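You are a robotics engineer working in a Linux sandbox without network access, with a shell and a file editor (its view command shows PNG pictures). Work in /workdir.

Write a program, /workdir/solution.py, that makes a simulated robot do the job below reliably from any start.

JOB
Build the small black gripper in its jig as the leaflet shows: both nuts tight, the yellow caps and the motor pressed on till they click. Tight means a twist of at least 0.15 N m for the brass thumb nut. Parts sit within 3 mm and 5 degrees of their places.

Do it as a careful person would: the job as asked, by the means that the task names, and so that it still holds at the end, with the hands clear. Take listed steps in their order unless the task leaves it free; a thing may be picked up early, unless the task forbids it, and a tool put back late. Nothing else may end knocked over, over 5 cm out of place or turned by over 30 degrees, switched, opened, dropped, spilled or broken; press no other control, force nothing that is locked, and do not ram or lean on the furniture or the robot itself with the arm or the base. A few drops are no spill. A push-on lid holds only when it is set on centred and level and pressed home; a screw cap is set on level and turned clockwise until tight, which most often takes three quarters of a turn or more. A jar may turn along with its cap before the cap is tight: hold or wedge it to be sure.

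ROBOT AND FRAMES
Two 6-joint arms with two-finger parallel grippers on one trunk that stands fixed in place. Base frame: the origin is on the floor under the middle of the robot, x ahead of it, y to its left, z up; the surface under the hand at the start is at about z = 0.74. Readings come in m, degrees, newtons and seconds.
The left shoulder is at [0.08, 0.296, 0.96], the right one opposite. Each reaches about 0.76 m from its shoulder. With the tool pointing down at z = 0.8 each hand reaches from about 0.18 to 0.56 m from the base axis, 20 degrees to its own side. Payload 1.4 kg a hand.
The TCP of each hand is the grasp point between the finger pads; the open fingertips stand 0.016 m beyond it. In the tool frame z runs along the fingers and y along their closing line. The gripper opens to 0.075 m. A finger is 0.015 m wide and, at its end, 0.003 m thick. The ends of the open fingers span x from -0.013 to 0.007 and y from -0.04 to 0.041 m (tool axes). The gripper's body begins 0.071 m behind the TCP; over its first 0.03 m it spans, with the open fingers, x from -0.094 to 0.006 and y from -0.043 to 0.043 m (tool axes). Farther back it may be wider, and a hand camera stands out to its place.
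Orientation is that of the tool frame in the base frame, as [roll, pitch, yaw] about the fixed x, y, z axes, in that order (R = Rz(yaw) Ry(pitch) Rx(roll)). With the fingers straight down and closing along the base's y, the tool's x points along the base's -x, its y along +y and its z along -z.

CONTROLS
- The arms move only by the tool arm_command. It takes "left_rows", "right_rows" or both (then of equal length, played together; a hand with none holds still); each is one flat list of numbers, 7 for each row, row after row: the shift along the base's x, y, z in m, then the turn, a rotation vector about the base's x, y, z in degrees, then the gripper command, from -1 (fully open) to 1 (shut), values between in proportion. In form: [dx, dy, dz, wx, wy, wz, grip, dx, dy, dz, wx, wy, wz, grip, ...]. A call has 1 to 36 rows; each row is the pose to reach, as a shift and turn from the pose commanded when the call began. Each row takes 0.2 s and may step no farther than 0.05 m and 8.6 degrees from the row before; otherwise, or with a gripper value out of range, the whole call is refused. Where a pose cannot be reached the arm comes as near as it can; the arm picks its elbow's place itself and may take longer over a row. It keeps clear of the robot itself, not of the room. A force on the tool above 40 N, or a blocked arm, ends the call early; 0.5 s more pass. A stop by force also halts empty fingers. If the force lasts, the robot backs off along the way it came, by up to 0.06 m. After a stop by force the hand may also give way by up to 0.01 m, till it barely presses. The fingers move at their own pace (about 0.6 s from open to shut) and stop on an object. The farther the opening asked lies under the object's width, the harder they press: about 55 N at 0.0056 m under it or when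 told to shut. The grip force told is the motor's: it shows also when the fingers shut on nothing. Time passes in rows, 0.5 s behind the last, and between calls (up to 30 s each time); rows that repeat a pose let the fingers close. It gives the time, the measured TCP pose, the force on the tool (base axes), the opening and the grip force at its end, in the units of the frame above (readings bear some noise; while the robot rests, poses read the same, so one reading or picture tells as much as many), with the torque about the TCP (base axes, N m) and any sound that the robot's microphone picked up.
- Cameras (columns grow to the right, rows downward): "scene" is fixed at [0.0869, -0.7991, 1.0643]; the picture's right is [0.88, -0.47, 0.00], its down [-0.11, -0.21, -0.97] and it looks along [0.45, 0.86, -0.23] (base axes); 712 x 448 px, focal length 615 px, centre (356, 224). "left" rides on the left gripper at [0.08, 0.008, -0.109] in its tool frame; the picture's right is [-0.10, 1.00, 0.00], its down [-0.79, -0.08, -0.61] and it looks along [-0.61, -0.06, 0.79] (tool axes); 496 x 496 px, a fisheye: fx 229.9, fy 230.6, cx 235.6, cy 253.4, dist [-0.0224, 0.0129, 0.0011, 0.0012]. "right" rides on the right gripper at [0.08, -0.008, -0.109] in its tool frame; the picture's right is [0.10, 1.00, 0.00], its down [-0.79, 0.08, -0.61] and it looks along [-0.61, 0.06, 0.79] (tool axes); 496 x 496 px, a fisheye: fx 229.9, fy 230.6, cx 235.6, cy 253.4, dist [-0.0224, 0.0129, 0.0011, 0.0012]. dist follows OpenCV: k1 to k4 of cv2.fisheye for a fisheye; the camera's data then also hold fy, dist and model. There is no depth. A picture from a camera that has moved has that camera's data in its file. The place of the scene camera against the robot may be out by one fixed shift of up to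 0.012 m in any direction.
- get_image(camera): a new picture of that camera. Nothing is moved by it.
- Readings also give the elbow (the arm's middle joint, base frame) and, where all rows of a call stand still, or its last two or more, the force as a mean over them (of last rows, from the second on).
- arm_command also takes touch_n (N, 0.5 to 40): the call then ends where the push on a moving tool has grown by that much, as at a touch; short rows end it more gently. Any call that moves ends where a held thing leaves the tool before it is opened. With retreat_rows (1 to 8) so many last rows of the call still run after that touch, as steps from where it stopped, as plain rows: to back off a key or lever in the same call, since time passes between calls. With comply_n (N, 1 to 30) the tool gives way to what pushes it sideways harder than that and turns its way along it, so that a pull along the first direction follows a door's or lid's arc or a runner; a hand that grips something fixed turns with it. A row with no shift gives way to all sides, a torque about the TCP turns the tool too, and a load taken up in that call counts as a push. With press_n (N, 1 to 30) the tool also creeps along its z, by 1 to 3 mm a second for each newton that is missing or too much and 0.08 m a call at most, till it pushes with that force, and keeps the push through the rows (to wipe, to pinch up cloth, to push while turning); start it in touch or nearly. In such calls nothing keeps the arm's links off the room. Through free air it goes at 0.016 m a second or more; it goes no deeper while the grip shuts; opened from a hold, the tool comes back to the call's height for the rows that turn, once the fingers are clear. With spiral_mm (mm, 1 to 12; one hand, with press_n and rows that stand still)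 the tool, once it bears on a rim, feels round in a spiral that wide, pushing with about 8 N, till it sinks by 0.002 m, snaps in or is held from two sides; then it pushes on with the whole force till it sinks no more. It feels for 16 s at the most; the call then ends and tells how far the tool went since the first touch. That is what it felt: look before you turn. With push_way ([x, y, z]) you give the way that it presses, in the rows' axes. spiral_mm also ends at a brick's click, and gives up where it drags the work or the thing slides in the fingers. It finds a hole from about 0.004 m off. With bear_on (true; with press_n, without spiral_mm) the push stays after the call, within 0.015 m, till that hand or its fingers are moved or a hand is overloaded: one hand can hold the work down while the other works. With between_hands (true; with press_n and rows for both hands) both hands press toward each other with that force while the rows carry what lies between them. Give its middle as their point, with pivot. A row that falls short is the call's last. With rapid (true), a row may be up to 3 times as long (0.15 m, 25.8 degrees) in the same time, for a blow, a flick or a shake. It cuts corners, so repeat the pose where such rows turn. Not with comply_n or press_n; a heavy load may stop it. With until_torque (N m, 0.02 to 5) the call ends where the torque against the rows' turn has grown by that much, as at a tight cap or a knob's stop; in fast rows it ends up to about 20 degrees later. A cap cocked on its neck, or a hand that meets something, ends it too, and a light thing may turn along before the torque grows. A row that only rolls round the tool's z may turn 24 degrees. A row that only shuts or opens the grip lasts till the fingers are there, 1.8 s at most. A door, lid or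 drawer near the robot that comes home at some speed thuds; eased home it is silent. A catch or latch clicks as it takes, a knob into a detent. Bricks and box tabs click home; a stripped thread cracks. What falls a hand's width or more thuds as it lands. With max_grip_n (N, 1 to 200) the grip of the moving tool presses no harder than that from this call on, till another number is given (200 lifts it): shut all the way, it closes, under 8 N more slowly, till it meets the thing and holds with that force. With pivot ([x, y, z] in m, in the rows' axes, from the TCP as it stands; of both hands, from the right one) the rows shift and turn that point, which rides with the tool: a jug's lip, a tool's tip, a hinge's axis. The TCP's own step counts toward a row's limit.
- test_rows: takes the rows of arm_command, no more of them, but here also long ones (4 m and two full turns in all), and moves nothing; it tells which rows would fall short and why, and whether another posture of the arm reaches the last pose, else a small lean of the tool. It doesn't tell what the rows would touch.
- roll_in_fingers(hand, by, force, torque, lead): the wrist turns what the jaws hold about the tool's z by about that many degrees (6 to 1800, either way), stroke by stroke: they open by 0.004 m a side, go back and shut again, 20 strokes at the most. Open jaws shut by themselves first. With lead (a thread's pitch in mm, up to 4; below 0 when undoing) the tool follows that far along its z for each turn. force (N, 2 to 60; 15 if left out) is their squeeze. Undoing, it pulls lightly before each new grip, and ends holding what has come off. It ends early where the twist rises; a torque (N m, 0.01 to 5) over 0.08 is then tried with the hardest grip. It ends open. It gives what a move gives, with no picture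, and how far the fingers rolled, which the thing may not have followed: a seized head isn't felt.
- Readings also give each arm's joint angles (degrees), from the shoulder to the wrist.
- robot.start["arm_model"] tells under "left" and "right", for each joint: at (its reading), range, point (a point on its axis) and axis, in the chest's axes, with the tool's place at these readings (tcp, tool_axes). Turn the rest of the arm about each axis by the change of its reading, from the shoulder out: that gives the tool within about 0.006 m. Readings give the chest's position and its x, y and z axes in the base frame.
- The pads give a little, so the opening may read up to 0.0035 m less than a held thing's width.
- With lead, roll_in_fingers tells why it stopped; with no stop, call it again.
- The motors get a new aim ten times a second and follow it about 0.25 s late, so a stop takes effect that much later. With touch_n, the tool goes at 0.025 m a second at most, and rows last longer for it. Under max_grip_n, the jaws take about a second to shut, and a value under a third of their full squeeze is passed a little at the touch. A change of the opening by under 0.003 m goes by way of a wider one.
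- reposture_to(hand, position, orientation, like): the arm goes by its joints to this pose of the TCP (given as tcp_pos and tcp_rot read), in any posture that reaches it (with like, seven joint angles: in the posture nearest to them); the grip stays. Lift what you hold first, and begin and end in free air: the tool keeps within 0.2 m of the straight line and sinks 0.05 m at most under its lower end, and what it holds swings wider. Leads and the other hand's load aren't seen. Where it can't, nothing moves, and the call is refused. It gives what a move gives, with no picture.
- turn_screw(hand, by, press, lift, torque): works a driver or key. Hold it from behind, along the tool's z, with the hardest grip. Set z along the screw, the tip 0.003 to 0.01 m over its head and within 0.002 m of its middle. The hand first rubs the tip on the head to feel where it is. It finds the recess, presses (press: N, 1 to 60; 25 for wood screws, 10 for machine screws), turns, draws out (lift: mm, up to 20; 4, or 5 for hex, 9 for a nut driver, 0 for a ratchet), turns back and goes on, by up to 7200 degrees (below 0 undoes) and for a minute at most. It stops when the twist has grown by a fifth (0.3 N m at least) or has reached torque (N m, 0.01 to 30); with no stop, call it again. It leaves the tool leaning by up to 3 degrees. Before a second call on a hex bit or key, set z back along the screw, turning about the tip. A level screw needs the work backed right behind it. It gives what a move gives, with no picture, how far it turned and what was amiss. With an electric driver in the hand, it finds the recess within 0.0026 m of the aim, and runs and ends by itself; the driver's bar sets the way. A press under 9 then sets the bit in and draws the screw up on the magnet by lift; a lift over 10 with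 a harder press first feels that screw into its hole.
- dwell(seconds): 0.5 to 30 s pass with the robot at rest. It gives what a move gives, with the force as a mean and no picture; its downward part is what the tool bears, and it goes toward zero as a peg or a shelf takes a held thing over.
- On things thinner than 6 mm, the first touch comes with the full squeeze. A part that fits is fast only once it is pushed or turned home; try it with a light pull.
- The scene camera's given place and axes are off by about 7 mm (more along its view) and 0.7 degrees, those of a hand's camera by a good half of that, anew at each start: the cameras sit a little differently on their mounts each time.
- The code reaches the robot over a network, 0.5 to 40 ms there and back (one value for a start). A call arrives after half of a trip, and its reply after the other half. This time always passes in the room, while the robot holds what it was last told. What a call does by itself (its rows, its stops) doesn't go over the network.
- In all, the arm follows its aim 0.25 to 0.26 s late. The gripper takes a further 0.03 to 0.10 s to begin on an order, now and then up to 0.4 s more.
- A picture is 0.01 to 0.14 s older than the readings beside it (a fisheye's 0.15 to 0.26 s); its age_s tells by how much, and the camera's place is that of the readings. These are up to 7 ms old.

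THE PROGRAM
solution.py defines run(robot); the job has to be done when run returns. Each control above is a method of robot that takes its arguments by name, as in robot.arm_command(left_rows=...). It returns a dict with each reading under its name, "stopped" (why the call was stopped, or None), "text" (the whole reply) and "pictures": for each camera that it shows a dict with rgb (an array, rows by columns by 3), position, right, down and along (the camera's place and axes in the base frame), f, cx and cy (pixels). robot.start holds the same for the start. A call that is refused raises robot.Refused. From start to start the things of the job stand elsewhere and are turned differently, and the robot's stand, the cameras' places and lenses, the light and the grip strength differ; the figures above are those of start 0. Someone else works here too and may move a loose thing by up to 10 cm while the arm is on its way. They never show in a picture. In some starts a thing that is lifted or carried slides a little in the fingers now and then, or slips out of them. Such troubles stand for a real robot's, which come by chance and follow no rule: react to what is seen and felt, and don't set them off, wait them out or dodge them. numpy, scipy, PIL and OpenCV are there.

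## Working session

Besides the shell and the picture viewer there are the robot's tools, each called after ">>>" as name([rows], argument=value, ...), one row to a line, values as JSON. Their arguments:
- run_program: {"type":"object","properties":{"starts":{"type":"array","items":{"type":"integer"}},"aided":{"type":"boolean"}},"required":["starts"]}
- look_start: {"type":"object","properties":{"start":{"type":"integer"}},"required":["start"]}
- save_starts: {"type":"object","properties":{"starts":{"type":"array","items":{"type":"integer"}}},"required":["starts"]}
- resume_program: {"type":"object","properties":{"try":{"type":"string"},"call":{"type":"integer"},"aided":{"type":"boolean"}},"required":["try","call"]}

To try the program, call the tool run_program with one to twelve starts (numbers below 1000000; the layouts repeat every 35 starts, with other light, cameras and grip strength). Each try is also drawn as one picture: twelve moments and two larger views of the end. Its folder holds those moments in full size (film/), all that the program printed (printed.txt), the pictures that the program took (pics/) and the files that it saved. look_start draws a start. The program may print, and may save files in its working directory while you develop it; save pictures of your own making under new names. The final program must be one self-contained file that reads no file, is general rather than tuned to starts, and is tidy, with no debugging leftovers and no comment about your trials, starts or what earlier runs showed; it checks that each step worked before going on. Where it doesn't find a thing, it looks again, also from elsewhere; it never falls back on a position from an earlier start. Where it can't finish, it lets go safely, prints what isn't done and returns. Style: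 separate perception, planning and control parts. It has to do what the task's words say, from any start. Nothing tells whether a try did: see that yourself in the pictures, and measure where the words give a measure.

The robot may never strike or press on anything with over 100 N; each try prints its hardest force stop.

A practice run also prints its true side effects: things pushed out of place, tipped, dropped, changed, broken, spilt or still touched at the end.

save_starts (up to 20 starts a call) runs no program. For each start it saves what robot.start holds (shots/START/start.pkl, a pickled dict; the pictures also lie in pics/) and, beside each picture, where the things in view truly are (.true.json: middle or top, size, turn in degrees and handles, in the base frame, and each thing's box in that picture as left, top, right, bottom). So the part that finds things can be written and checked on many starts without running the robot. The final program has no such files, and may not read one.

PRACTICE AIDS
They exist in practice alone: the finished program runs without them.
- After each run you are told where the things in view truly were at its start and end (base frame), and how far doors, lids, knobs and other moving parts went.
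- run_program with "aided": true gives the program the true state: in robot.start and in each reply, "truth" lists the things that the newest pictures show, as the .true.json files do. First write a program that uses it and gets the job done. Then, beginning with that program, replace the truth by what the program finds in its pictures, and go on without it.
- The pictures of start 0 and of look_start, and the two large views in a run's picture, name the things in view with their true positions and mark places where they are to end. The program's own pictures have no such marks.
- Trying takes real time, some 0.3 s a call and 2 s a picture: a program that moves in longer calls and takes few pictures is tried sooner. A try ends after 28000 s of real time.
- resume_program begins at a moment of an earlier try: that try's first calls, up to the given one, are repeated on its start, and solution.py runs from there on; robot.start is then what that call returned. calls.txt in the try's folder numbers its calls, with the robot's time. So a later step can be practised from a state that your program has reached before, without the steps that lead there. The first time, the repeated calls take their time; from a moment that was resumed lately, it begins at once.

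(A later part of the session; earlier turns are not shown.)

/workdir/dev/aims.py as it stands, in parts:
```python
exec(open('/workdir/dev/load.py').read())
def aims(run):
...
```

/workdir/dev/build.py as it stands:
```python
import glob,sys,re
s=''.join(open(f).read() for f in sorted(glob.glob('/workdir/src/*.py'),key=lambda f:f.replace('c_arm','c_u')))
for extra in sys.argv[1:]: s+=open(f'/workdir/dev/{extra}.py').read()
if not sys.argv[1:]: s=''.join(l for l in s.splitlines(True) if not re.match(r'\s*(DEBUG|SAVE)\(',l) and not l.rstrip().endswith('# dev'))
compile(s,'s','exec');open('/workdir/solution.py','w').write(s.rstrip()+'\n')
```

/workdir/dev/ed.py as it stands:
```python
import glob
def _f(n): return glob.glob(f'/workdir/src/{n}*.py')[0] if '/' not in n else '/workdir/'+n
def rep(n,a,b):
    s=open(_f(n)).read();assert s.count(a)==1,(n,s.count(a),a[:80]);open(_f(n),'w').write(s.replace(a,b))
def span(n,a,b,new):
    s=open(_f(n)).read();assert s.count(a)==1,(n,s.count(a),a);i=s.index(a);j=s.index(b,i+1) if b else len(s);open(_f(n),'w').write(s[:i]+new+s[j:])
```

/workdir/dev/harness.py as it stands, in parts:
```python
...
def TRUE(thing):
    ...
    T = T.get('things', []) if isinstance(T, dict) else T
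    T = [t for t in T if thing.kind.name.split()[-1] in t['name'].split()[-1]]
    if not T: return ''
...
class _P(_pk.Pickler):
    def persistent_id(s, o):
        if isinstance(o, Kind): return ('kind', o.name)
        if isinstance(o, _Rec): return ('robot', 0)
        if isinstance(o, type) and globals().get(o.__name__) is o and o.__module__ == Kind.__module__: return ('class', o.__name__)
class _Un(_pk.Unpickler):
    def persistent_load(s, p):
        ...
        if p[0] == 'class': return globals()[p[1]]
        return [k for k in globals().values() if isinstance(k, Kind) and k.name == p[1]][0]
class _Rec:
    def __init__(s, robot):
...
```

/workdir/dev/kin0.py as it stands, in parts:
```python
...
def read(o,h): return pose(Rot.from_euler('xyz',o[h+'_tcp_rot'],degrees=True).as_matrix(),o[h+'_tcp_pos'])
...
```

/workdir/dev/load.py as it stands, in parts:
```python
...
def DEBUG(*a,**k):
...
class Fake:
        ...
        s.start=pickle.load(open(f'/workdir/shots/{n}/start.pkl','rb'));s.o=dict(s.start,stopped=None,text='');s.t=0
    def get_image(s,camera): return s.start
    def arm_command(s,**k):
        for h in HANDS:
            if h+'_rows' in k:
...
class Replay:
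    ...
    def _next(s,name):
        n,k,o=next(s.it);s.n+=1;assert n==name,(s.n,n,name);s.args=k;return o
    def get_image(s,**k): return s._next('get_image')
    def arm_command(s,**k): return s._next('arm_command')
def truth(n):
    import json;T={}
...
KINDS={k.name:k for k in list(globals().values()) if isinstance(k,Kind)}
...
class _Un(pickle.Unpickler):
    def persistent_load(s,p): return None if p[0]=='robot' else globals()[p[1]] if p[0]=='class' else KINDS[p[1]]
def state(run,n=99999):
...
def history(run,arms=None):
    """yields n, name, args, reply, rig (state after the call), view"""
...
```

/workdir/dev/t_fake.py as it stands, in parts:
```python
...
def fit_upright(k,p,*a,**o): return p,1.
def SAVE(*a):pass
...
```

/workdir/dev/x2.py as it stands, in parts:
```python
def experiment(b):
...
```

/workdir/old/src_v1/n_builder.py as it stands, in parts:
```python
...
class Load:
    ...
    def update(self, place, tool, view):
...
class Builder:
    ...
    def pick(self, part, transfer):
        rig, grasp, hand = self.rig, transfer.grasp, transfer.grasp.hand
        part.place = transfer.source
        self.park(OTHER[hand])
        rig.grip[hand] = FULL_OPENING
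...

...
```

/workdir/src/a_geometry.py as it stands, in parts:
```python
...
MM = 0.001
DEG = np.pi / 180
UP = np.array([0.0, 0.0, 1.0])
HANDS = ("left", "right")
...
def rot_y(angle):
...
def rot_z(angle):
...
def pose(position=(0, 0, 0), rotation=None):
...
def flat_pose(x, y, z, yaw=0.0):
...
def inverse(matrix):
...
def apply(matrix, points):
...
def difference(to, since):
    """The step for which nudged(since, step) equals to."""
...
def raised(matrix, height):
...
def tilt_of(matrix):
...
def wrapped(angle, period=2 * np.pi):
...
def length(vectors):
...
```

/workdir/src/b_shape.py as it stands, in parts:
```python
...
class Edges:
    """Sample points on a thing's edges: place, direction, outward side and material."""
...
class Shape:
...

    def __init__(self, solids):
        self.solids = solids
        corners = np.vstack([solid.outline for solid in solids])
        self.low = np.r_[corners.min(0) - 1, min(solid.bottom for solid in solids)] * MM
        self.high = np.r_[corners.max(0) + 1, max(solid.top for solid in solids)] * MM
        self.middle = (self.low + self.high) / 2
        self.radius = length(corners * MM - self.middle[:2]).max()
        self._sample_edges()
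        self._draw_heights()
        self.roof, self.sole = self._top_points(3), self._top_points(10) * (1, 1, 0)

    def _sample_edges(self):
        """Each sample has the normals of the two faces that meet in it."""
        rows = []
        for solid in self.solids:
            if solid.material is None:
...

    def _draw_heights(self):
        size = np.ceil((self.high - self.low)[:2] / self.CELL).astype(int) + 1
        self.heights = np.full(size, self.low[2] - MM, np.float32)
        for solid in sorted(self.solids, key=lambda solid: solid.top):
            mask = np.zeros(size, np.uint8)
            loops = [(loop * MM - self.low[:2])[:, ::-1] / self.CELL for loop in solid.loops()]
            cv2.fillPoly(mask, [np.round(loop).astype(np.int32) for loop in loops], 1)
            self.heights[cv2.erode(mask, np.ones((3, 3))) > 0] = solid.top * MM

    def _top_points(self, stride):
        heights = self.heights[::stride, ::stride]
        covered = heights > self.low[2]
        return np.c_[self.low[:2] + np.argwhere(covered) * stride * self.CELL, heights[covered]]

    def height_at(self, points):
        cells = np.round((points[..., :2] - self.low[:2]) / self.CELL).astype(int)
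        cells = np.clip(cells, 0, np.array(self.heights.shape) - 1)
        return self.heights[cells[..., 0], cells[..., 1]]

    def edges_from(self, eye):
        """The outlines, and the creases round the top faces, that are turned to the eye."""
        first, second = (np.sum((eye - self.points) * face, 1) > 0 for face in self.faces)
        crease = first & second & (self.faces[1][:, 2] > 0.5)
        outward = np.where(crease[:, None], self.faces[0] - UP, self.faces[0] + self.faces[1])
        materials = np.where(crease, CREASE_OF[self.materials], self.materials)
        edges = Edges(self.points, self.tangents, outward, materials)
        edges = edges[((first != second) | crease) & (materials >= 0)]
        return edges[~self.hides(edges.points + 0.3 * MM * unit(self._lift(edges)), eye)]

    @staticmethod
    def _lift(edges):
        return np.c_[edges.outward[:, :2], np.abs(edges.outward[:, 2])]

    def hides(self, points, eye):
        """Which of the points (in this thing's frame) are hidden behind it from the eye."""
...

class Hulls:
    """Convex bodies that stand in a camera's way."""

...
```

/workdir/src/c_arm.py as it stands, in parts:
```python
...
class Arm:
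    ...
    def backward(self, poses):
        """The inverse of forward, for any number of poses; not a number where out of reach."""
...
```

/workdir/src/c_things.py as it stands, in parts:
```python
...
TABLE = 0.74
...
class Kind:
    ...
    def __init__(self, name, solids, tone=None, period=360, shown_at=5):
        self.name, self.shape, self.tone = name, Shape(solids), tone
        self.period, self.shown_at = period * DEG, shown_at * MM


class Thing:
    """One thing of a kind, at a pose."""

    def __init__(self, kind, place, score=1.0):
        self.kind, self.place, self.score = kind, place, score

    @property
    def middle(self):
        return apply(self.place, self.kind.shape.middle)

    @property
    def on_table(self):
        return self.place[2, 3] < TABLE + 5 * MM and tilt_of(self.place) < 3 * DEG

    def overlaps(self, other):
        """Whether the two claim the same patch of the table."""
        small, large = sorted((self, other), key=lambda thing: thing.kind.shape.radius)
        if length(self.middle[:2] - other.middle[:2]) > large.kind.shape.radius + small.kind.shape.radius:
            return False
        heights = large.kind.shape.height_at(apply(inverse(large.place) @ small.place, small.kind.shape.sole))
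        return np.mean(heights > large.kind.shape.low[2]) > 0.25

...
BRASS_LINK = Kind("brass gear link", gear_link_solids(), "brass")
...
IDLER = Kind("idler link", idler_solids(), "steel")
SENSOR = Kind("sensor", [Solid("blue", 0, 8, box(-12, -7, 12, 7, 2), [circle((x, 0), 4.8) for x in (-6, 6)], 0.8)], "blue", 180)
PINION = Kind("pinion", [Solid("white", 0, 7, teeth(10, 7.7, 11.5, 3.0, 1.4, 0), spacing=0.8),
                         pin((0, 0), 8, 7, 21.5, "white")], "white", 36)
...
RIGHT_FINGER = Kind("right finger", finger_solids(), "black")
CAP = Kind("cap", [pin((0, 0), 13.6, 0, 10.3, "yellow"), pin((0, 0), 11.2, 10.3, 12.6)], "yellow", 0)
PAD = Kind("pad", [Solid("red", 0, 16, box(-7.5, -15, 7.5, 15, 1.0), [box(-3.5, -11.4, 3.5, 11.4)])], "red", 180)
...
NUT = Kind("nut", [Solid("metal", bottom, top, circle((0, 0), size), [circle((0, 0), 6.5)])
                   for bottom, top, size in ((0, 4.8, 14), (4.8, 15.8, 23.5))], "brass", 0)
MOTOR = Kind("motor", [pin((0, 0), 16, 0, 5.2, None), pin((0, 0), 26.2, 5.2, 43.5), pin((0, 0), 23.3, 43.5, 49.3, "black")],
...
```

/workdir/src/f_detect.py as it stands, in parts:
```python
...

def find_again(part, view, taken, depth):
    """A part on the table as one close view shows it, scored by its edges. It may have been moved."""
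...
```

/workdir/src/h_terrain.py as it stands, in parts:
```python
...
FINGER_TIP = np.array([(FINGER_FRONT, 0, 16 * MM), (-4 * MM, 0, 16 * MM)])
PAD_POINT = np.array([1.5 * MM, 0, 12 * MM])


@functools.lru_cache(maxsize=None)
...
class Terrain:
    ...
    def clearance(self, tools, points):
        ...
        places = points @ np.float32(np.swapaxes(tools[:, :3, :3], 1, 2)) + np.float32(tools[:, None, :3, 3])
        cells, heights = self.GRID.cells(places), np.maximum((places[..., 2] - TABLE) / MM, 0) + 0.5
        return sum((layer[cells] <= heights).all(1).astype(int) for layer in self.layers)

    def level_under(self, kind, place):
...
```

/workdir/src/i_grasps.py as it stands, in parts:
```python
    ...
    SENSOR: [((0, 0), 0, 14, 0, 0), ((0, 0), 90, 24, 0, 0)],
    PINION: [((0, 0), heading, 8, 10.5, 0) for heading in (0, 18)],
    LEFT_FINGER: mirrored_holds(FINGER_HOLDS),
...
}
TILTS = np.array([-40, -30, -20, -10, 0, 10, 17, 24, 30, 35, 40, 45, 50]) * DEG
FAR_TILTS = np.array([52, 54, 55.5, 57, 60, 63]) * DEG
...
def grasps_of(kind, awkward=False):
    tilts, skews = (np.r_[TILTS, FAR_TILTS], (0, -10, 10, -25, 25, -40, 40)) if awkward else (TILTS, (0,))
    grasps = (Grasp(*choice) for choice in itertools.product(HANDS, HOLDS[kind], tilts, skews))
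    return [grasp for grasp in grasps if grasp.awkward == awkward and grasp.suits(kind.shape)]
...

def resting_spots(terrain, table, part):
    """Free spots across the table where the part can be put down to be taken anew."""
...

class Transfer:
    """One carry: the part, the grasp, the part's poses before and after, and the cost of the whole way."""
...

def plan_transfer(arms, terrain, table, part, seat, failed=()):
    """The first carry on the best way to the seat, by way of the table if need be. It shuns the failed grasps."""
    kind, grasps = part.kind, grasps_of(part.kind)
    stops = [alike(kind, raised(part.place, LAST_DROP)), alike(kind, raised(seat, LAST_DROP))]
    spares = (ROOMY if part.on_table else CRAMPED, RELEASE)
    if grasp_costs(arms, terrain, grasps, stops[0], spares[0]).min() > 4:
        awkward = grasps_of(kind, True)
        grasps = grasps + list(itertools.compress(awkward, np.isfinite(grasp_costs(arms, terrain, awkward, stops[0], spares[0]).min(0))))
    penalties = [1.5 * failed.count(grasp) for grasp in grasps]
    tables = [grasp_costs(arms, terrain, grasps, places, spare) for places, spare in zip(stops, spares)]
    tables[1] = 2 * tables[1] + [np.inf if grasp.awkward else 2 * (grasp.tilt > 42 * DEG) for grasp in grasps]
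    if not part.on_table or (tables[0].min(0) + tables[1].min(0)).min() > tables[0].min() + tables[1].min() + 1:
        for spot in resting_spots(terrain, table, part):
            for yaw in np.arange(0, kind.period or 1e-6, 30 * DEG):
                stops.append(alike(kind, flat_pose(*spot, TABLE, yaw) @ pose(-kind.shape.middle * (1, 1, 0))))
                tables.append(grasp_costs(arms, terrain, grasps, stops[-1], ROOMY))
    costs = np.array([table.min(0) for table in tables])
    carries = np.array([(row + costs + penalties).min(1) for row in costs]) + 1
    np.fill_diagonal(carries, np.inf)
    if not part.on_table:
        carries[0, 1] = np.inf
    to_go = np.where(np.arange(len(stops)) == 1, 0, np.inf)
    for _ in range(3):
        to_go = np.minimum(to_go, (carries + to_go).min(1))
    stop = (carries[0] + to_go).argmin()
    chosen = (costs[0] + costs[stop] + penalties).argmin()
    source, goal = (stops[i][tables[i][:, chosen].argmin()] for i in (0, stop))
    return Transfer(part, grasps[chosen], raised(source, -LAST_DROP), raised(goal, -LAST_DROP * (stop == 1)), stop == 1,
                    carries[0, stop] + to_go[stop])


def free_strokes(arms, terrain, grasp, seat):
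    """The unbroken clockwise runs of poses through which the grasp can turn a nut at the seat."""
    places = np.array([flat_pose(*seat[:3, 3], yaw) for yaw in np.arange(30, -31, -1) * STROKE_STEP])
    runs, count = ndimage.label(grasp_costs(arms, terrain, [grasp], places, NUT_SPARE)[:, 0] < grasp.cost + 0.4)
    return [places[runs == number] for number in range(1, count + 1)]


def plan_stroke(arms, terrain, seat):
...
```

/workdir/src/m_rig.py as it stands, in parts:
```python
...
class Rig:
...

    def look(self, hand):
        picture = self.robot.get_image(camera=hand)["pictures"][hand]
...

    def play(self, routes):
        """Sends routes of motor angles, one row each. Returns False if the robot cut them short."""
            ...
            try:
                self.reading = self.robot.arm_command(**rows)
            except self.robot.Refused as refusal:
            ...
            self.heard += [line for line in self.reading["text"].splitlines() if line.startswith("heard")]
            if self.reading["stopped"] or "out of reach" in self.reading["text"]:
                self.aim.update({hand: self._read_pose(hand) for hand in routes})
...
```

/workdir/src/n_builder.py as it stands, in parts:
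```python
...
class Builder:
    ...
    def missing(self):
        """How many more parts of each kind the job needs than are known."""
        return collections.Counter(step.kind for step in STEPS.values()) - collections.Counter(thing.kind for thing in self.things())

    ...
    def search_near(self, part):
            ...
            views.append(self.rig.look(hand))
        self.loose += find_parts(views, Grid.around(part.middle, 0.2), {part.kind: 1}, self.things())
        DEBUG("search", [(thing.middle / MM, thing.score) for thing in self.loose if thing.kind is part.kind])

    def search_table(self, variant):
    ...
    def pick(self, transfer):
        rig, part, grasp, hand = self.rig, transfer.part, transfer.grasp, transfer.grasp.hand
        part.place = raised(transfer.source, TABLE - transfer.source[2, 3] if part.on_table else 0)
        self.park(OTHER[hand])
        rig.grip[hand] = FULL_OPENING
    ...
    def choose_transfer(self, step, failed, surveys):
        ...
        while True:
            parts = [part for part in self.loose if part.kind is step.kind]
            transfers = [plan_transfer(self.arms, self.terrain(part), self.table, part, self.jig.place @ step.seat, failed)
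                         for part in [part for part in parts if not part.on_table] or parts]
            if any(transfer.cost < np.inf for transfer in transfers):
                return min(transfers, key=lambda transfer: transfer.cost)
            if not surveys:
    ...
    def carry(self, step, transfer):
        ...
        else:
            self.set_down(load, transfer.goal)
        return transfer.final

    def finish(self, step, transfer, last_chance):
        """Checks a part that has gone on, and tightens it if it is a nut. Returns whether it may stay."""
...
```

```bash
cd /workdir && cat > /tmp/e.py <<'E'
exec(open('/workdir/dev/ed.py').read())
span('b_','''    def __init__(self, solids):
        self.solids = solids''','''    def _sample_edges(self):''','''    def __init__(self, solids):
        self.solids = solids
        self._sample_edges()
        self._map_out(np.array([(*corner, z) for solid in solids for corner in solid.outline for z in (solid.bottom, solid.top)]) * MM)

    def _map_out(self, corners):
        """Notes the shape's bounds, its heights as seen from above, and points on its roof and its sole."""
        self.low, self.high = corners.min(0) - (MM, MM, 0), corners.max(0) + (MM, MM, 0)
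        self.middle = (self.low + self.high) / 2
        self.radius = length((corners - self.middle)[:, :2]).max()
        self.heights = np.full(np.ceil((self.high - self.low)[:2] / self.CELL).astype(int) + 1, self.low[2] - MM, np.float32)
        self._draw_heights()
        self.roof, self.sole = self._top_points(0.75 * MM), self._top_points(2.5 * MM) * (1, 1, 0)

''')
span('b_','''    def _draw_heights(self):''','''    def edges_from(self, eye):''','''    def _draw_heights(self):
        for solid in sorted(self.solids, key=lambda solid: solid.top):
            mask = np.zeros(self.heights.shape, np.uint8)
            loops = [(loop * MM - self.low[:2])[:, ::-1] / self.CELL for loop in solid.loops()]
            cv2.fillPoly(mask, [np.round(loop).astype(np.int32) for loop in loops], 1)
            self.heights[cv2.erode(mask, np.ones((3, 3))) > 0] = solid.top * MM

    def _top_points(self, spacing):
        stride = round(spacing / self.CELL)
        heights = self.heights[::stride, ::stride]
        covered = heights > self.low[2]
        return np.c_[self.low[:2] + np.argwhere(covered) * stride * self.CELL, heights[covered]]

    def _cells(self, points):
        cells = np.round((points[..., :2] - self.low[:2]) / self.CELL).astype(int)
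        cells = np.clip(cells, 0, np.array(self.heights.shape) - 1)
        return cells[..., 0], cells[..., 1]

    def height_at(self, points):
        return self.heights[self._cells(points)]

    def bulk(self):
        """Points that fill the space under the roof."""
        return np.vstack([self.roof[self.roof[:, 2] > z] * (1, 1, 0) + z * UP for z in np.arange(0.2 * MM, self.high[2], 0.7 * MM)])

    def stable_faces(self):
        """The outward normals of the faces on which the shape can rest, with its centre's height on each."""
        planes, centre = ConvexHull(self.points).equations, self.bulk().mean(0)
        heights = -(planes[:, :3] @ centre + planes[:, 3])
        feet = centre + heights[:, None] * planes[:, :3]
        stable = (feet @ planes[:, :3].T + planes[:, 3]).max(1) < 1e-9
        return planes[stable, :3], heights[stable]

''')
rep('b_','''class Hulls:''','''class ToppledShape(Shape):
    """A shape that lies on another of its sides; rest is the pose of its upright frame."""

    CELL = MM

    def __init__(self, upright, rest):
        self.upright, self.rest, self.points = upright, rest, apply(rest, upright.points)
        self._map_out(self.points)

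    def _draw_heights(self):
        bulk = np.clip(apply(self.rest, self.upright.bulk()), self.points.min(0), self.points.max(0))
        np.maximum.at(self.heights, self._cells(bulk), bulk[:, 2])

    def edges_from(self, eye):
        edges, turn = self.upright.edges_from(apply(inverse(self.rest), eye)), self.rest[:3, :3]
        return Edges(apply(self.rest, edges.points), edges.tangents @ turn.T, edges.outward @ turn.T, edges.materials)

    def hides(self, points, eye):
        return self.upright.hides(apply(inverse(self.rest), points), apply(inverse(self.rest), eye))


class Hulls:''')
rep('c_things','''        self.period, self.shown_at = period * DEG, shown_at * MM

''','''        self.period, self.shown_at = period * DEG, shown_at * MM
        self.upright, self.rest = self, np.eye(4)


class ToppledKind:
    """A kind of part that lies on another of its sides. It is found and held like a kind of its own."""

    def __init__(self, upright, turn):
        self.upright, self.rest = upright, pose(-(upright.shape.points @ turn[2]).min() * UP, turn)
        self.shape = ToppledShape(upright.shape, self.rest)
        self.tone, self.period, self.shown_at = upright.tone, 2 * np.pi, self.shape.middle[2]


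@functools.lru_cache(maxsize=None)
def sides_of(kind):
    """The kind itself, and the ways in which it is likely to lie after a fall."""
    sides = [kind]
    for (x, y, z), height in sorted(zip(*kind.shape.stable_faces()), key=lambda face: face[1]):
        turn = rot_y(np.arctan2(np.hypot(x, y), -z)) @ rot_z(-wrapped(np.arctan2(y, x), kind.period or 1e-9))
        if height < 24 * MM and all(turn[2] @ side.rest[2, :3] < np.cos(20 * DEG) for side in sides):
            sides.append(ToppledKind(kind, turn))
    return sides

''')
span('m_','''    def look(self, hand):''','''    def play(self''','''    def _note(self, reading):
        self.reading = reading
        for hand, arm in self.arms.items():
            joints = arm.backward(self._read_pose(hand))
            self.trend[hand] = np.clip(self.trend[hand] + (joints - self.joints[hand]) / (0.25 * DEG), -1, 1)
            self.joints[hand] = joints
        self.heard += [line for line in reading["text"].splitlines() if line.startswith("heard")]

    def look(self, hand):
        """A picture of the hand's camera. It is older than the readings, so the arm first has to come to rest."""
        for _ in range(4):
            before = self.tool(hand)
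            self._note(self.robot.dwell(seconds=0.5))
            if length(difference(self.tool(hand), before)[:3]) < 2 * MM:
                break
        picture = self.robot.get_image(camera=hand)["pictures"][hand]
        return View(picture, self.arms[hand], self.joints[hand], self.trend[hand], self.opening(hand))

''')
span('m_','''                self.reading = self.robot.arm_command(**rows)''','''            if self.reading["stopped"] or''','''                self._note(self.robot.arm_command(**rows))
            except self.robot.Refused as refusal:
                raise Setback("the robot refused a move") from refusal
''')
rep('dev/load.py','''    def get_image(s,camera): return s.start
''','''    def get_image(s,camera): return s.start
    def dwell(s,seconds): s.t+=seconds;return s.o
''')
rep('dev/load.py','''    def get_image(s,**k): return s._next('get_image')
''','''    def get_image(s,**k): return s._next('get_image')
    def dwell(s,**k): return s._next('dwell')
''')
E
python /tmp/e.py; cat > /tmp/v.py <<'E'
exec(open('/workdir/dev/load.py').read())
for k in HOLDS:
    t=time.time();S=sides_of(k)
    print(k.name,'%.1f'%(time.time()-t),[(round(tilt_of(s.rest)/DEG),s.rest[2,:3],round(s.shape.high[2]/MM)) for s in S[1:]])
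E
python /tmp/v.py
```

```text
body 0.0 []
brass gear link 0.0 [(164, array([ 0.27,  0.03, -0.96]), 25), (90, array([-0.26, -0.97,  0.  ]), 35), (90, array([-0.26,  0.97,  0.  ]), 35), (123, array([-0.07,  0.83, -0.55]), 33)]
steel gear link 0.0 [(164, array([ 0.27,  0.03, -0.96]), 25), (90, array([-0.26, -0.97,  0.  ]), 35), (90, array([-0.26,  0.97,  0.  ]), 35), (123, array([-0.07,  0.83, -0.55]), 33)]
idler link 0.0 [(90, array([-0.,  1.,  0.]), 13), (90, array([-0., -1.,  0.]), 13), (160, array([ 0.33,  0.1 , -0.94]), 25)]
sensor 0.0 [(180, array([-0.,  0., -1.]), 8), (90, array([-0.,  1., -0.]), 14), (90, array([-1.,  0.,  0.]), 24)]
pinion 0.0 [(116, array([-0.86, -0.26, -0.44]), 23), (116, array([-0.86,  0.27, -0.44]), 23), (90, array([-1.,  0.,  0.]), 23), (180, array([-0.,  0., -1.]), 22)]
left finger 0.0 [(90, array([ 0.93, -0.37,  0.  ]), 23), (110, array([-0.83,  0.44, -0.35]), 26), (90, array([-0.88,  0.47,  0.  ]), 25), (151, array([ 0.48,  0.  , -0.88]), 27)]
right finger 0.0 [(90, array([-0.93, -0.37,  0.  ]), 23), (111, array([ 0.82,  0.44, -0.36]), 26), (90, array([0.88, 0.47, 0.  ]), 25), (151, array([-0.48,  0.  , -0.88]), 27), (164, array([-0.  ,  0.27, -0.96]), 31)]
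cap 0.0 [(90, array([-1.,  0.,  0.]), 14), (180, array([-0., -0., -1.]), 13)]
pad 0.0 [(90, array([-1., -0.,  0.]), 15), (180, array([-0.,  0., -1.]), 16), (90, array([-0., -1., -0.]), 30)]
cover 0.0 [(180, array([ 0.,  0., -1.]), 6)]
nut 0.0 [(180, array([-0.,  0., -1.]), 16), (45, array([-0.71, -0.  ,  0.7 ]), 24), (90, array([-1.,  0.,  0.]), 24)]
motor 0.0 [(90, array([-1., -0.,  0.]), 26)]
```

```bash
cd /workdir && cat > /tmp/e.py <<'E'
exec(open('/workdir/dev/ed.py').read())
rep('i_','TILTS = np.array([-40, -30,','TILTS = np.array([-37, -30,')
rep('i_','''@functools.lru_cache(maxsize=None)
def grasps_of(''','''def holds_of(kind):
    """The holds on a part; on a toppled one, those of its holds that still close about level."""
    if kind in HOLDS:
        return HOLDS[kind]
    holds = set()
    for at, heading, width, level, _ in HOLDS[kind.upright]:
        across = rot_z(heading * DEG)[:, 1]
        top = kind.upright.shape.height_at((np.r_[at, 0] + np.linspace(-0.5, 0.5, 9)[:, None] * width * across) * MM).max()
        x, y, z = apply(kind.rest, np.r_[at, level / 2] * MM + top / 2 * UP) / MM
        across = kind.rest[:3, :3] @ across
        if abs(across[2]) < 0.5:
            holds.update(flats((x, y), round(np.arctan2(-across[0], across[1]) / DEG) % 180, width, max(z - 6.5, 0)))
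    return sorted(holds)


def turns_onto(kind, side):
    """Poses over a spot in which a toppled part, turned about the fingers' closing line, drops onto that side."""
    poses, most = [], TILTS[-1] - TILTS[0]
    for heading in {hold[1] % 180 for hold in holds_of(kind)}:
        ahead, aside, up = rot_z(-heading * DEG) @ kind.rest[:3, :3] @ side.rest[2, :3]
        if abs(aside) < 0.3 and up > -0.2:
            turn = rot_y(np.clip(np.arctan2(-ahead, up), -most, most)) @ rot_z(-heading * DEG)
            poses.append(pose(np.r_[-turn[:2] @ kind.shape.middle, 2 * MM - (kind.shape.points @ turn[2]).min()], turn))
    return poses


def righting_turns(kind):
    """The turns that bring a toppled part as near to upright as one carry can."""
    sides = sorted(sides_of(kind.upright), key=lambda side: tilt_of(side.rest))
    return next(filter(None, (turns_onto(kind, side) for side in sides if tilt_of(side.rest) < tilt_of(kind.rest) - 5 * DEG)), [])


@functools.lru_cache(maxsize=None)
def grasps_of(''')
rep('i_','itertools.product(HANDS, HOLDS[kind], tilts, skews)','itertools.product(HANDS, holds_of(kind), tilts, skews)')
span('i_','''def resting_spots(''','''class Transfer:''','''def resting_spots(terrain, table, kind):
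    """Poses at free spots across the table, over which a part's middle can be put down."""
    room, places = terrain.room(table), terrain.COARSE.places
    need, spots = kind.shape.radius + 8 * MM, []
    for wish in ((0.33, 0.0), (0.38, 0.17), (0.38, -0.17), (0.4, 0.33), (0.4, -0.33)):
        liking = np.where(room > need, np.minimum(room - need, 0.025) - 0.25 * length(places - wish), -np.inf)
        if liking.max() > -0.04:
            spots.append(places.reshape(-1, 2)[liking.argmax()])
    return [flat_pose(*spot, TABLE, yaw) for spot in spots for yaw in np.arange(0, kind.period or 1e-6, 30 * DEG)]


''')
span('i_','''def plan_transfer(''','''def free_strokes(''','''def plan_transfer(arms, terrain, table, part, seat, failed=()):
    """The first carry on the best way to the seat, by way of the table if need be; None if there is no way.

    A toppled part is turned over instead. The failed grasps are shunned.
    """
    kind, grasps, spots = part.kind, grasps_of(part.kind), resting_spots(terrain, table, part.kind)
    upright = kind is kind.upright
    starts = alike(kind, raised(part.place, LAST_DROP + part.on_table * (TABLE - part.place[2, 3])))
    goals = alike(kind, raised(seat, LAST_DROP)) if upright else [spot @ turn for turn in righting_turns(kind) for spot in spots]
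    if not goals:
        return None
    stops, spares = [starts, goals], (ROOMY if part.on_table else CRAMPED, RELEASE)
    if grasp_costs(arms, terrain, grasps, starts, spares[0]).min() > 4:
        awkward = grasps_of(kind, True)
        grasps = grasps + list(itertools.compress(awkward, np.isfinite(grasp_costs(arms, terrain, awkward, starts, spares[0]).min(0))))
    penalties = [1.5 * failed.count(grasp) for grasp in grasps]
    tables = [grasp_costs(arms, terrain, grasps, places, spare) for places, spare in zip(stops, spares)]
    tables[1] = 2 * tables[1] + [np.inf if grasp.awkward else 2 * (grasp.tilt > 42 * DEG) for grasp in grasps]
    if not part.on_table or (tables[0].min(0) + tables[1].min(0)).min() > tables[0].min() + tables[1].min() + 1:
        stops += [alike(kind, spot @ pose(-kind.shape.middle * (1, 1, 0))) for spot in spots]
        tables += [grasp_costs(arms, terrain, grasps, places, ROOMY) for places in stops[2:]]
    costs = np.array([table.min(0) for table in tables])
    carries = np.array([(row + costs + penalties).min(1) for row in costs]) + 1
    np.fill_diagonal(carries, np.inf)
    if not part.on_table:
        carries[0, 1] = np.inf
    to_go = np.where(np.arange(len(stops)) == 1, 0, np.inf)
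    for _ in range(3):
        to_go = np.minimum(to_go, (carries + to_go).min(1))
    stop = (carries[0] + to_go).argmin()
    chosen, cost = (costs[0] + costs[stop] + penalties).argmin(), carries[0, stop] + to_go[stop]
    if cost == np.inf:
        return None
    source, goal = (stops[i][tables[i][:, chosen].argmin()] for i in (0, stop))
    return Transfer(part, grasps[chosen], raised(source, -LAST_DROP), raised(goal, -LAST_DROP * (stop == 1)), upright and stop == 1, cost)


''')
rep('h_','''        cells, heights = self.GRID.cells(places), np.maximum((places[..., 2] - TABLE) / MM, 0) + 0.5
        return sum((layer[cells] <= heights).all(1).astype(int) for layer in self.layers)
''','''        cells, heights = self.GRID.cells(places), (places[..., 2] - TABLE) / MM
        return sum((layer[cells] <= np.maximum(heights, 0) + 0.5).all(1) & (heights.min(1) > -SPARE_ROOM / MM) for layer in self.layers)
''')
rep('h_','''PAD_POINT = np.array([1.5 * MM, 0, 12 * MM])
''','''PAD_POINT = np.array([1.5 * MM, 0, 12 * MM])
SPARE_ROOM = 9 * MM
''')
rep('j_','''        return (terrain.clearance(sunk, points) >= np.minimum(from_ends // (1.5 * DEG), margins)).all() \\
''','''        return tools[:, 2, 3].min() > tools[[0, -1], 2, 3].min() - 0.02 \\
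            and (terrain.clearance(sunk, points) >= np.minimum(from_ends // (1.5 * DEG), margins)).all() \\
''')
rep('n_','''        part.place = raised(transfer.source, TABLE - transfer.source[2, 3] if part.on_table else 0)
''','''        part.place = transfer.source
''')
rep('n_','collections.Counter(thing.kind for thing in self.things())','collections.Counter(thing.kind.upright for thing in self.things())')
rep('n_','''            parts = [part for part in self.loose if part.kind is step.kind]''','''            parts = [part for part in self.loose if part.kind.upright is step.kind]''')
rep('n_','''            if any(transfer.cost < np.inf for transfer in transfers):
                return min(transfers, key=lambda transfer: transfer.cost)''','''            if any(transfers):
                return min(filter(None, transfers), key=lambda transfer: transfer.cost)''')
rep('n_','''            self.set_down(load, transfer.goal)
        return''','''            self.set_down(load, transfer.goal)
            if not transfer.part.on_table:
                self.lose(transfer.part)  # it has been turned over, and settles in its own way
        return''')
rep('n_','''        self.loose += find_parts(views, Grid.around(part.middle, 0.2), {part.kind: 1}, self.things())
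        DEBUG("search", [(thing.middle / MM, thing.score) for thing in self.loose if thing.kind is part.kind])
''','''        self.loose += find_fallen(part.kind.upright, views, Grid.around(part.middle, 0.2), self.things())
        DEBUG("search", [(thing.middle / MM, round(thing.score, 2), thing.kind.rest[2, :3], TRUE(thing)) for thing in self.loose if thing.kind.upright is part.kind.upright])
''')
rep('f_','''def find_again(''','''def fit_any_side(kind, near, views):
    """The side and the pose in which a part near the point best explains the views."""
    fits = []
    for side in sides_of(kind):
        for yaw in np.arange(0, side.period or 1e-6, 20 * DEG):
            guess = flat_pose(*near[:2], TABLE, yaw) @ pose(-side.shape.middle * (1, 1, 0))
            fits.append(Thing(side, *fit_upright(side, guess, views, 12 * MM, MM)))
    return max(fits, key=lambda fit: fit.score + 0.05 * (fit.kind is kind))


def find_fallen(kind, views, grid, taken):
    """Finds one part that may lie on any of its sides. Returns a list, which is empty if there is none."""
    found = find_parts(views, grid, dict.fromkeys(sides_of(kind), 1), taken)
    return [fit_any_side(kind, part.middle, nearest_views(views, part.middle, 3)) for part in found[:1]]


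def find_again(''')
rep('dev/harness.py','''        if isinstance(o, Kind): return ('kind', o.name)
''','''        if isinstance(o, Kind): return ('kind', o.name)
        if isinstance(o, ToppledKind): return ('side', o.upright.name, o.rest[2, :3].tolist())
''')
rep('dev/harness.py','''        return [k for k in globals().values() if isinstance(k, Kind) and k.name == p[1]][0]
''','''        k = [k for k in globals().values() if isinstance(k, Kind) and k.name == p[1]][0]
        return k if p[0] == 'kind' else max(sides_of(k), key=lambda s: s.rest[2, :3] @ p[2])
''')
rep('dev/harness.py',"thing.kind.name.split()","thing.kind.upright.name.split()")
rep('dev/load.py',"else KINDS[p[1]]","else KINDS[p[1]] if p[0]=='kind' else max(sides_of(KINDS[p[1]]),key=lambda s:s.rest[2,:3]@p[2])")
E
python /tmp/e.py; cat > /tmp/v.py <<'E'
exec(open('/workdir/dev/load.py').read())
b=state('028_start87',82)
for k in HOLDS:
    for g in grasps_of(k)+grasps_of(k,True):
        z=apply(g.tool,hand_points(30))[:,2].min()
        if z<-0.0089: print(k.name,g.tilt/DEG,z);break
    for s in sides_of(k)[1:]:
        t=time.time();out=[]
        for yaw in range(0,360,60):
            p=Thing(s,flat_pose(.375,.116,TABLE,yaw*DEG)@pose(-s.shape.middle*(1,1,0)))
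            tr=plan_transfer(b.arms,b.terrain(),b.table,p,None)
            out.append(tr and '%.1f %d>%d'%(tr.cost,round(tr.grasp.tilt/DEG),round(tilt_of(tr.goal)/DEG)))
        print(k.name,round(tilt_of(s.rest)/DEG),len(holds_of(s)),len(grasps_of(s)),len(righting_turns(s)),out,'%.1f'%((time.time()-t)/6))
V=[v for n,name,k,o,rig,v in history('028_start87') if n in(87,89,91)]
t=time.time();f=find_fallen(BRASS_LINK,V[:2],Grid.around(np.array([.37,.11]),.2),b.things())[0];print(f.middle,f.score,f.kind.rest[2],time.time()-t)
E
python /tmp/v.py
```

```text
brass gear link 164 36 254 3 ['2.6 -30>87', '2.6 -30>87', '3.6 10>0', '3.6 10>0', '2.8 -30>87', '2.6 -30>87'] 0.3
brass gear link 90 4 28 1 ['3.6 10>0', '2.6 -30>87', '4.0 30>0', '4.0 30>0', '2.6 -30>87', '3.6 10>0'] 0.1
brass gear link 90 4 28 1 ['3.6 10>0', '2.6 -30>87', '3.6 10>0', '4.0 30>0', '2.6 -30>87', '3.6 10>0'] 0.1Traceback (most recent call last):
  File "/tmp/v.py", line 11, in <module>
    tr=plan_transfer(b.arms,b.terrain(),b.table,p,None)
  File "/workdir/src/i_grasps.py", line 219, in plan_transfer
    if grasp_costs(arms, terrain, grasps, starts, spares[0]).min() > 4:
       ~~~~~~~~~~~^^^^^^^^^^^^^^^^^^^^^^^^^^^^^^^^^^^^^^^^^^
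  File "/workdir/src/i_grasps.py", line 177, in grasp_costs
    tools = np.array(places)[:, None] @ np.array([grasp.tool for grasp in grasps])
            ~~~~~~~~~~~~~~~~~~~~~~~~~~^~~~~~~~~~~~~~~~~~~~~~~~~~~~~~~~~~~~~~~~~~~~
ValueError: matmul: Input operand 1 has a mismatch in its core dimension 0, with gufunc signature (n?,k),(k,m?)->(n?,m?) (size 0 is different from 4)
```

```bash
cd /workdir && python - <<'E'
exec(open('/workdir/dev/ed.py').read())
rep('i_','    if not goals:\n','    if not goals or not grasps:\n')
E
python /tmp/v.py | grep -v "^steel\|^left"
```

```text
brass gear link 164 36 254 3 ['2.6 -30>87', '2.6 -30>87', '3.6 10>0', '3.6 10>0', '2.8 -30>87', '2.6 -30>87'] 0.3
brass gear link 90 4 28 1 ['3.6 10>0', '2.6 -30>87', '4.0 30>0', '4.0 30>0', '2.6 -30>87', '3.6 10>0'] 0.1
brass gear link 90 4 28 1 ['3.6 10>0', '2.6 -30>87', '3.6 10>0', '4.0 30>0', '2.6 -30>87', '3.6 10>0'] 0.1
brass gear link 123 14 0 6 [None, None, None, None, None, None] 0.0
idler link 90 2 30 1 ['3.6 10>0', '2.6 -30>87', '3.7 10>0', '3.8 24>0', '2.6 -30>87', '3.6 10>0'] 0.1
idler link 90 2 30 1 ['3.6 10>0', '2.6 -30>87', '3.8 24>0', '3.8 24>0', '2.6 -30>87', '3.6 10>0'] 0.1
idler link 160 24 114 2 [None, None, None, None, None, None] 0.1
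sensor 180 4 104 1 ['3.6 10>0', '2.6 -30>87', '3.6 10>0', '3.6 10>0', '2.6 -30>87', '3.6 10>0'] 0.1
sensor 90 2 52 1 ['4.3 10>0', '3.3 -37>87', '4.3 10>0', '4.3 10>0', '3.3 -37>87', '4.3 10>0'] 0.1
sensor 90 2 52 1 ['4.3 10>0', '3.3 -37>87', '4.3 10>0', '4.3 10>0', '3.3 -37>87', '4.3 10>0'] 0.1
pinion 116 4 0 2 [None, None, None, None, None, None] 0.0
pinion 116 2 0 1 [None, None, None, None, None, None] 0.0
pinion 90 2 26 1 ['3.6 10>0', '2.6 -30>87', '3.7 17>0', '4.0 30>0', '2.6 -30>87', '3.6 10>0'] 0.1
pinion 180 4 0 1 [None, None, None, None, None, None] 0.0
right finger 90 2 28 1 ['3.6 10>0', '2.6 -30>87', '3.6 10>0', '3.8 24>0', '2.6 -30>87', '3.6 10>0'] 0.1
right finger 111 2 14 1 ['1.1 17>21', '1.1 17>21', '2.2 40>21', '2.2 40>21', '1.1 17>21', '1.1 17>21'] 0.0
right finger 90 2 34 1 ['3.6 10>0', '2.6 -30>87', '3.7 17>0', '3.7 17>0', '2.6 -30>87', '3.6 10>0'] 0.1
right finger 151 8 0 0 [None, None, None, None, None, None] 0.0
right finger 164 8 56 1 ['1.0 10>30', '1.0 10>30', '1.0 10>30', '1.0 10>30', '1.0 10>30', '1.0 10>30'] 0.1
cap 90 2 52 1 ['4.3 10>0', '3.3 -37>87', '4.3 10>0', '4.3 10>0', '3.3 -37>87', '4.3 10>0'] 0.1
cap 180 2 52 1 ['4.3 10>0', '3.3 -37>87', '4.3 10>0', '4.3 10>0', '3.3 -37>87', '4.3 10>0'] 0.1
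pad 90 2 52 1 ['4.3 10>0', '3.3 -37>87', '4.3 10>0', '4.3 10>0', '3.3 -37>87', '4.3 10>0'] 0.1
pad 180 6 156 1 ['4.3 10>0', '3.3 -37>87', '4.3 10>0', '4.3 10>0', '3.3 -37>87', '4.3 10>0'] 0.2
pad 90 4 104 1 ['4.3 10>0', '3.3 -37>87', '4.3 10>0', '4.3 10>0', '3.3 -37>87', '4.3 10>0'] 0.1
cover 180 10 238 0 [None, None, None, None, None, None] 0.0
nut 180 2 52 1 ['3.6 10>0', '2.6 -30>87', '3.6 10>0', '3.6 10>0', '2.6 -30>87', '3.6 10>0'] 0.1
nut 45 2 52 1 ['1.0 10>45', '1.0 10>45', '1.0 10>45', '1.0 10>45', '1.0 10>45', '1.0 10>45'] 0.0
nut 90 2 52 1 ['4.3 10>0', '3.3 -37>87', '4.3 10>0', '4.3 10>0', '3.3 -37>87', '4.3 10>0'] 0.1
motor 90 2 52 1 ['2.8 10>0', '2.0 35>87', '1.8 35>87', '1.8 35>87', '1.8 35>87', '1.8 35>87'] 0.0
[0.37 0.12 0.76] 0.5955735489590811 [-0.26  0.97  0.    0.02] 3.971431255340576
```

```bash
cd /workdir && python - <<'E'
exec(open('/workdir/dev/ed.py').read())
rep('i_','for heading in (0, 18)],','for heading in (0, 18)] + [((0, 0), 0, 22.5, 0, 5)],')
open('/workdir/dev/x2.py','w').write('''def experiment(b, *extra):
    b.recover()
    b.do_step(STEPS['left gear link']); SAVE(b, 'x')
''')
E
python dev/build.py x2 harness
```

```text
(no output)
```

>>> resume_program(try="028_start87", call=82, aided=true)

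```text
start 87: the program ran to its end; ended at 261 s after 71 calls; force stops 0; side effects: none; picture: runs/029_start87/film.png
truly, at the start (base frame, m): gripper body middle [0.551, 0.21, 0.758], turned -90.0 degrees; brass gear link middle [0.361, 0.11, 0.752], turned -173.0 degrees; idler link middle [0.658, 0.173, 0.752], turned -160.0 degrees; left gripper finger middle [0.452, 0.409, 0.753], turned 178.0 degrees; finger pad middle [0.659, 0.346, 0.748], turned 101.0 degrees; steel gear link middle [0.732, -0.198, 0.752], turned 173.0 degrees; idler link middle [0.633, -0.111, 0.752], turned -103.0 degrees; right gripper finger middle [0.452, -0.119, 0.753], turned 13.0 degrees; finger pad middle [0.539, -0.147, 0.748], turned -150.0 degrees; drive pinion middle [0.649, 0.277, 0.751], turned 45.0 degrees; gear sensor middle [0.481, 0.479, 0.744], turned 165.0 degrees; gripper cover middle [0.368, -0.371, 0.743], turned -156.0 degrees; pin cap middle [0.532, 0.442, 0.746], turned -20.0 degrees; pin cap middle [0.386, 0.271, 0.746], turned -14.0 degrees; brass thumb nut middle [0.577, -0.238, 0.748], turned 88.0 degrees; pin cap middle [0.536, -0.292, 0.746], turned -148.0 degrees
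truly, at the end (base frame, m): gripper body middle [0.516, 0.035, 0.767], turned -90.0 degrees; brass gear link middle [0.54, 0.063, 0.77], turned 50.0 degrees; idler link middle [0.658, 0.173, 0.752], turned -160.0 degrees; left gripper finger middle [0.452, 0.409, 0.753], turned 178.0 degrees; finger pad middle [0.659, 0.346, 0.748], turned 101.0 degrees; steel gear link middle [0.732, -0.198, 0.752], turned 173.0 degrees; idler link middle [0.633, -0.111, 0.752], turned -103.0 degrees; right gripper finger middle [0.452, -0.119, 0.753], turned 13.0 degrees; finger pad middle [0.539, -0.147, 0.748], turned -150.0 degrees; drive pinion middle [0.649, 0.277, 0.751], turned 45.0 degrees; gear sensor middle [0.481, 0.479, 0.744], turned 165.0 degrees; gripper cover middle [0.368, -0.371, 0.743], turned -156.0 degrees; pin cap middle [0.532, 0.442, 0.746], turned -20.0 degrees; pin cap middle [0.386, 0.271, 0.746], turned -14.0 degrees; brass thumb nut middle [0.577, -0.238, 0.748], turned 88.0 degrees; pin cap middle [0.536, -0.292, 0.746], turned -148.0 degrees
real 135 cpu 10
```

```bash
cd /workdir && dev/lg 029_start87
```

```text
 82 resumed /workdir/runs/028_start87/state0082.pkl .42
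 91 search [(array([373.2, 117.8, 757.7]), np.float64(.59), array([-.3, 1.0, 0]), 'TRUE [1.8 -1.8 -3.7 90.6 90.0]')]
 91 == left gear link right 5.80 -30.00 False 2.62
 95 hover [1.0 2.0 -.7 .1] .72
 98 touch [-.8 1.3 -5.7 .6 .1 .1]
 99 floor 1.45 [-1.4 2.2 0 .6 0 0]
101 touch [-1.5 -.5 -3.6 -.2 .2 0]
105 shut 4.80 [2.3 0 0 0 -.2 -.2] [.4 .5 -.5 -.2 .4 -.4] .73 TRUE [-.4 -2.0 -5.1 90.7 90.0]
109 set [.5 .6 -1.2 .5 0 .2] 4.80
120 search [(array([329.4, 6.5, 751.1]), np.float64(.68), array([0, 0, 1.0]), 'TRUE [1.6 -1.5 .9 -.3 0]')]
120 == left gear link right 34.50 30.00 True 2.15
124 hover [.3 1.6 .1 -.6] .78
127 touch [-.6 -.6 -3.2 0 0 -.1]
128 floor .25 [-1.5 -.9 0 -.1 .2 0]
131 shut 33.90 [0 0 .1 0 0 -.1] [.4 0 .6 0 .2 .8] .69 TRUE [.7 -2.9 -.2 .5 1.0]
136 held [0 .1 .8 .1 .3 .8] .67 [-.7 .1 1.1 .1 .4 .8] .67
136 watch [0 .1 .8 .1 .3 .8] TRUE [1.5 -1.6 -.3 1.0 1.0] seat [-.3 .2 0] cam [-.4 .1 .4]
139 held [-.3 .1 .9 .1 .3 .7] .68 [-1.1 0 1.3 .1 .5 .8] .69
139 watch [-.3 .1 .9 .1 .3 .7] TRUE [1.7 -2.3 -.1 .2 0] seat [-.3 0 -.3] cam [.1 -.4 .6]
141 stir 8.50 1.50 1.50 [3.8 .7 14.1 .3 -.7 -.3]
141 peck [0 0 0] [3.9 0 14.1]
145 stir 8.50 1.50 1.50 [0 -.9 1.8 -.3 .3 -.3]
145 peck [-1.0 0 0] [-1.1 -.9 1.8]
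146 stir -1.00 1.50 1.00 [.9 -.4 1.6 -.1 -.1 .1]
152 seated [0 .1 .5 -.4 -.6 -1.0] .67 True TRUE [1.2 -2.1 .5 -1.0 0]
153 SAVED x t=262
```

```bash
cd /workdir && cat > dev/x2.py <<'E'
def topple(b, part, target, drop, tries=3):
    global righting_turns
    real = righting_turns
    if part.kind is part.kind.upright: part.kind = ToppledKind(part.kind, np.eye(3))
    righting_turns = lambda k: [raised(p, drop) for p in turns_onto(k, target)]
    try:
        for _ in range(tries):
            tr = plan_transfer(b.arms, b.terrain(part), b.table, part, None)
            if tr is None: DEBUG('cannot topple'); b.lose(part); return
            b.carry(STEPS['body'], tr)
            if b.lost: return
    finally: righting_turns = real
def experiment(b, *extra):
    for kind, tilts, drop in TASKS:
        step = [s for s in STEPS.values() if s.kind is kind][0]
        DEBUG('NOTE TOPPLE', kind.name, tilts)
        try:
            part = min([p for p in b.loose if p.kind is kind], key=lambda p: p.middle[0])
            for tilt in tilts:
                topple(b, part, min(sides_of(kind), key=lambda s: abs(tilt_of(s.rest) - tilt * DEG)), drop if tilt == tilts[-1] else 0)
                b.search_near(b.lost.pop()); part = b.loose[-1]; SAVE(b, 'toppled')
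            failed = []
            for _ in range(6):
                if part.kind is kind or part.kind.upright is not kind: break
                tr = plan_transfer(b.arms, b.terrain(part), b.table, part, None, failed)
                if tr is None: DEBUG('NOTE no plan'); break
                try: b.carry(step, tr)
                except Setback as s:
                    DEBUG('setback', s); failed.append(tr.grasp)
                    if isinstance(s, Lost): b.lose(part)
                    b.recover()
                if b.lost: b.search_near(b.lost.pop()); part = b.loose[-1]
        except Exception:
            DEBUG(_tb.format_exc()); b.recover(); b.lost = []
TASKS = [(MOTOR, (90,), 0), (BRASS_LINK, (90, 164), 0), (NUT, (90, 180), 0), (CAP, (90,), 0.01), (IDLER, (90,), 0), (PINION, (90,), 0.02), (RIGHT_FINGER, (90,), 0.01), (PAD, (90,), 0), (SENSOR, (90,), 0)]
E
python dev/build.py x2 harness
```

```text
(no output)
```

>>> resume_program(try="028_start87", call=45, aided=true)

```text
start 87: the program ran to its end; ended at 1402 s after 808 calls; force stops 0; side effects: none; picture: runs/030_start87/film.png
truly, at the start (base frame, m): gripper body middle [0.551, 0.21, 0.758], turned -90.0 degrees; brass gear link middle [0.361, 0.11, 0.752], turned -173.0 degrees; idler link middle [0.658, 0.173, 0.752], turned -160.0 degrees; left gripper finger middle [0.452, 0.409, 0.753], turned 178.0 degrees; finger pad middle [0.659, 0.346, 0.748], turned 101.0 degrees; steel gear link middle [0.732, -0.198, 0.752], turned 173.0 degrees; idler link middle [0.633, -0.111, 0.752], turned -103.0 degrees; right gripper finger middle [0.452, -0.119, 0.753], turned 13.0 degrees; finger pad middle [0.539, -0.147, 0.748], turned -150.0 degrees; drive pinion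 middle [0.649, 0.277, 0.751], turned 45.0 degrees; gear sensor middle [0.481, 0.479, 0.744], turned 165.0 degrees; gripper cover middle [0.368, -0.371, 0.743], turned -156.0 degrees; pin cap middle [0.532, 0.442, 0.746], turned -20.0 degrees; pin cap middle [0.386, 0.271, 0.746], turned -14.0 degrees; brass thumb nut middle [0.577, -0.238, 0.748], turned 88.0 degrees; pin cap middle [0.536, -0.292, 0.746], turned -148.0 degrees
truly, at the end (base frame, m): 
real 1191 cpu 58
```

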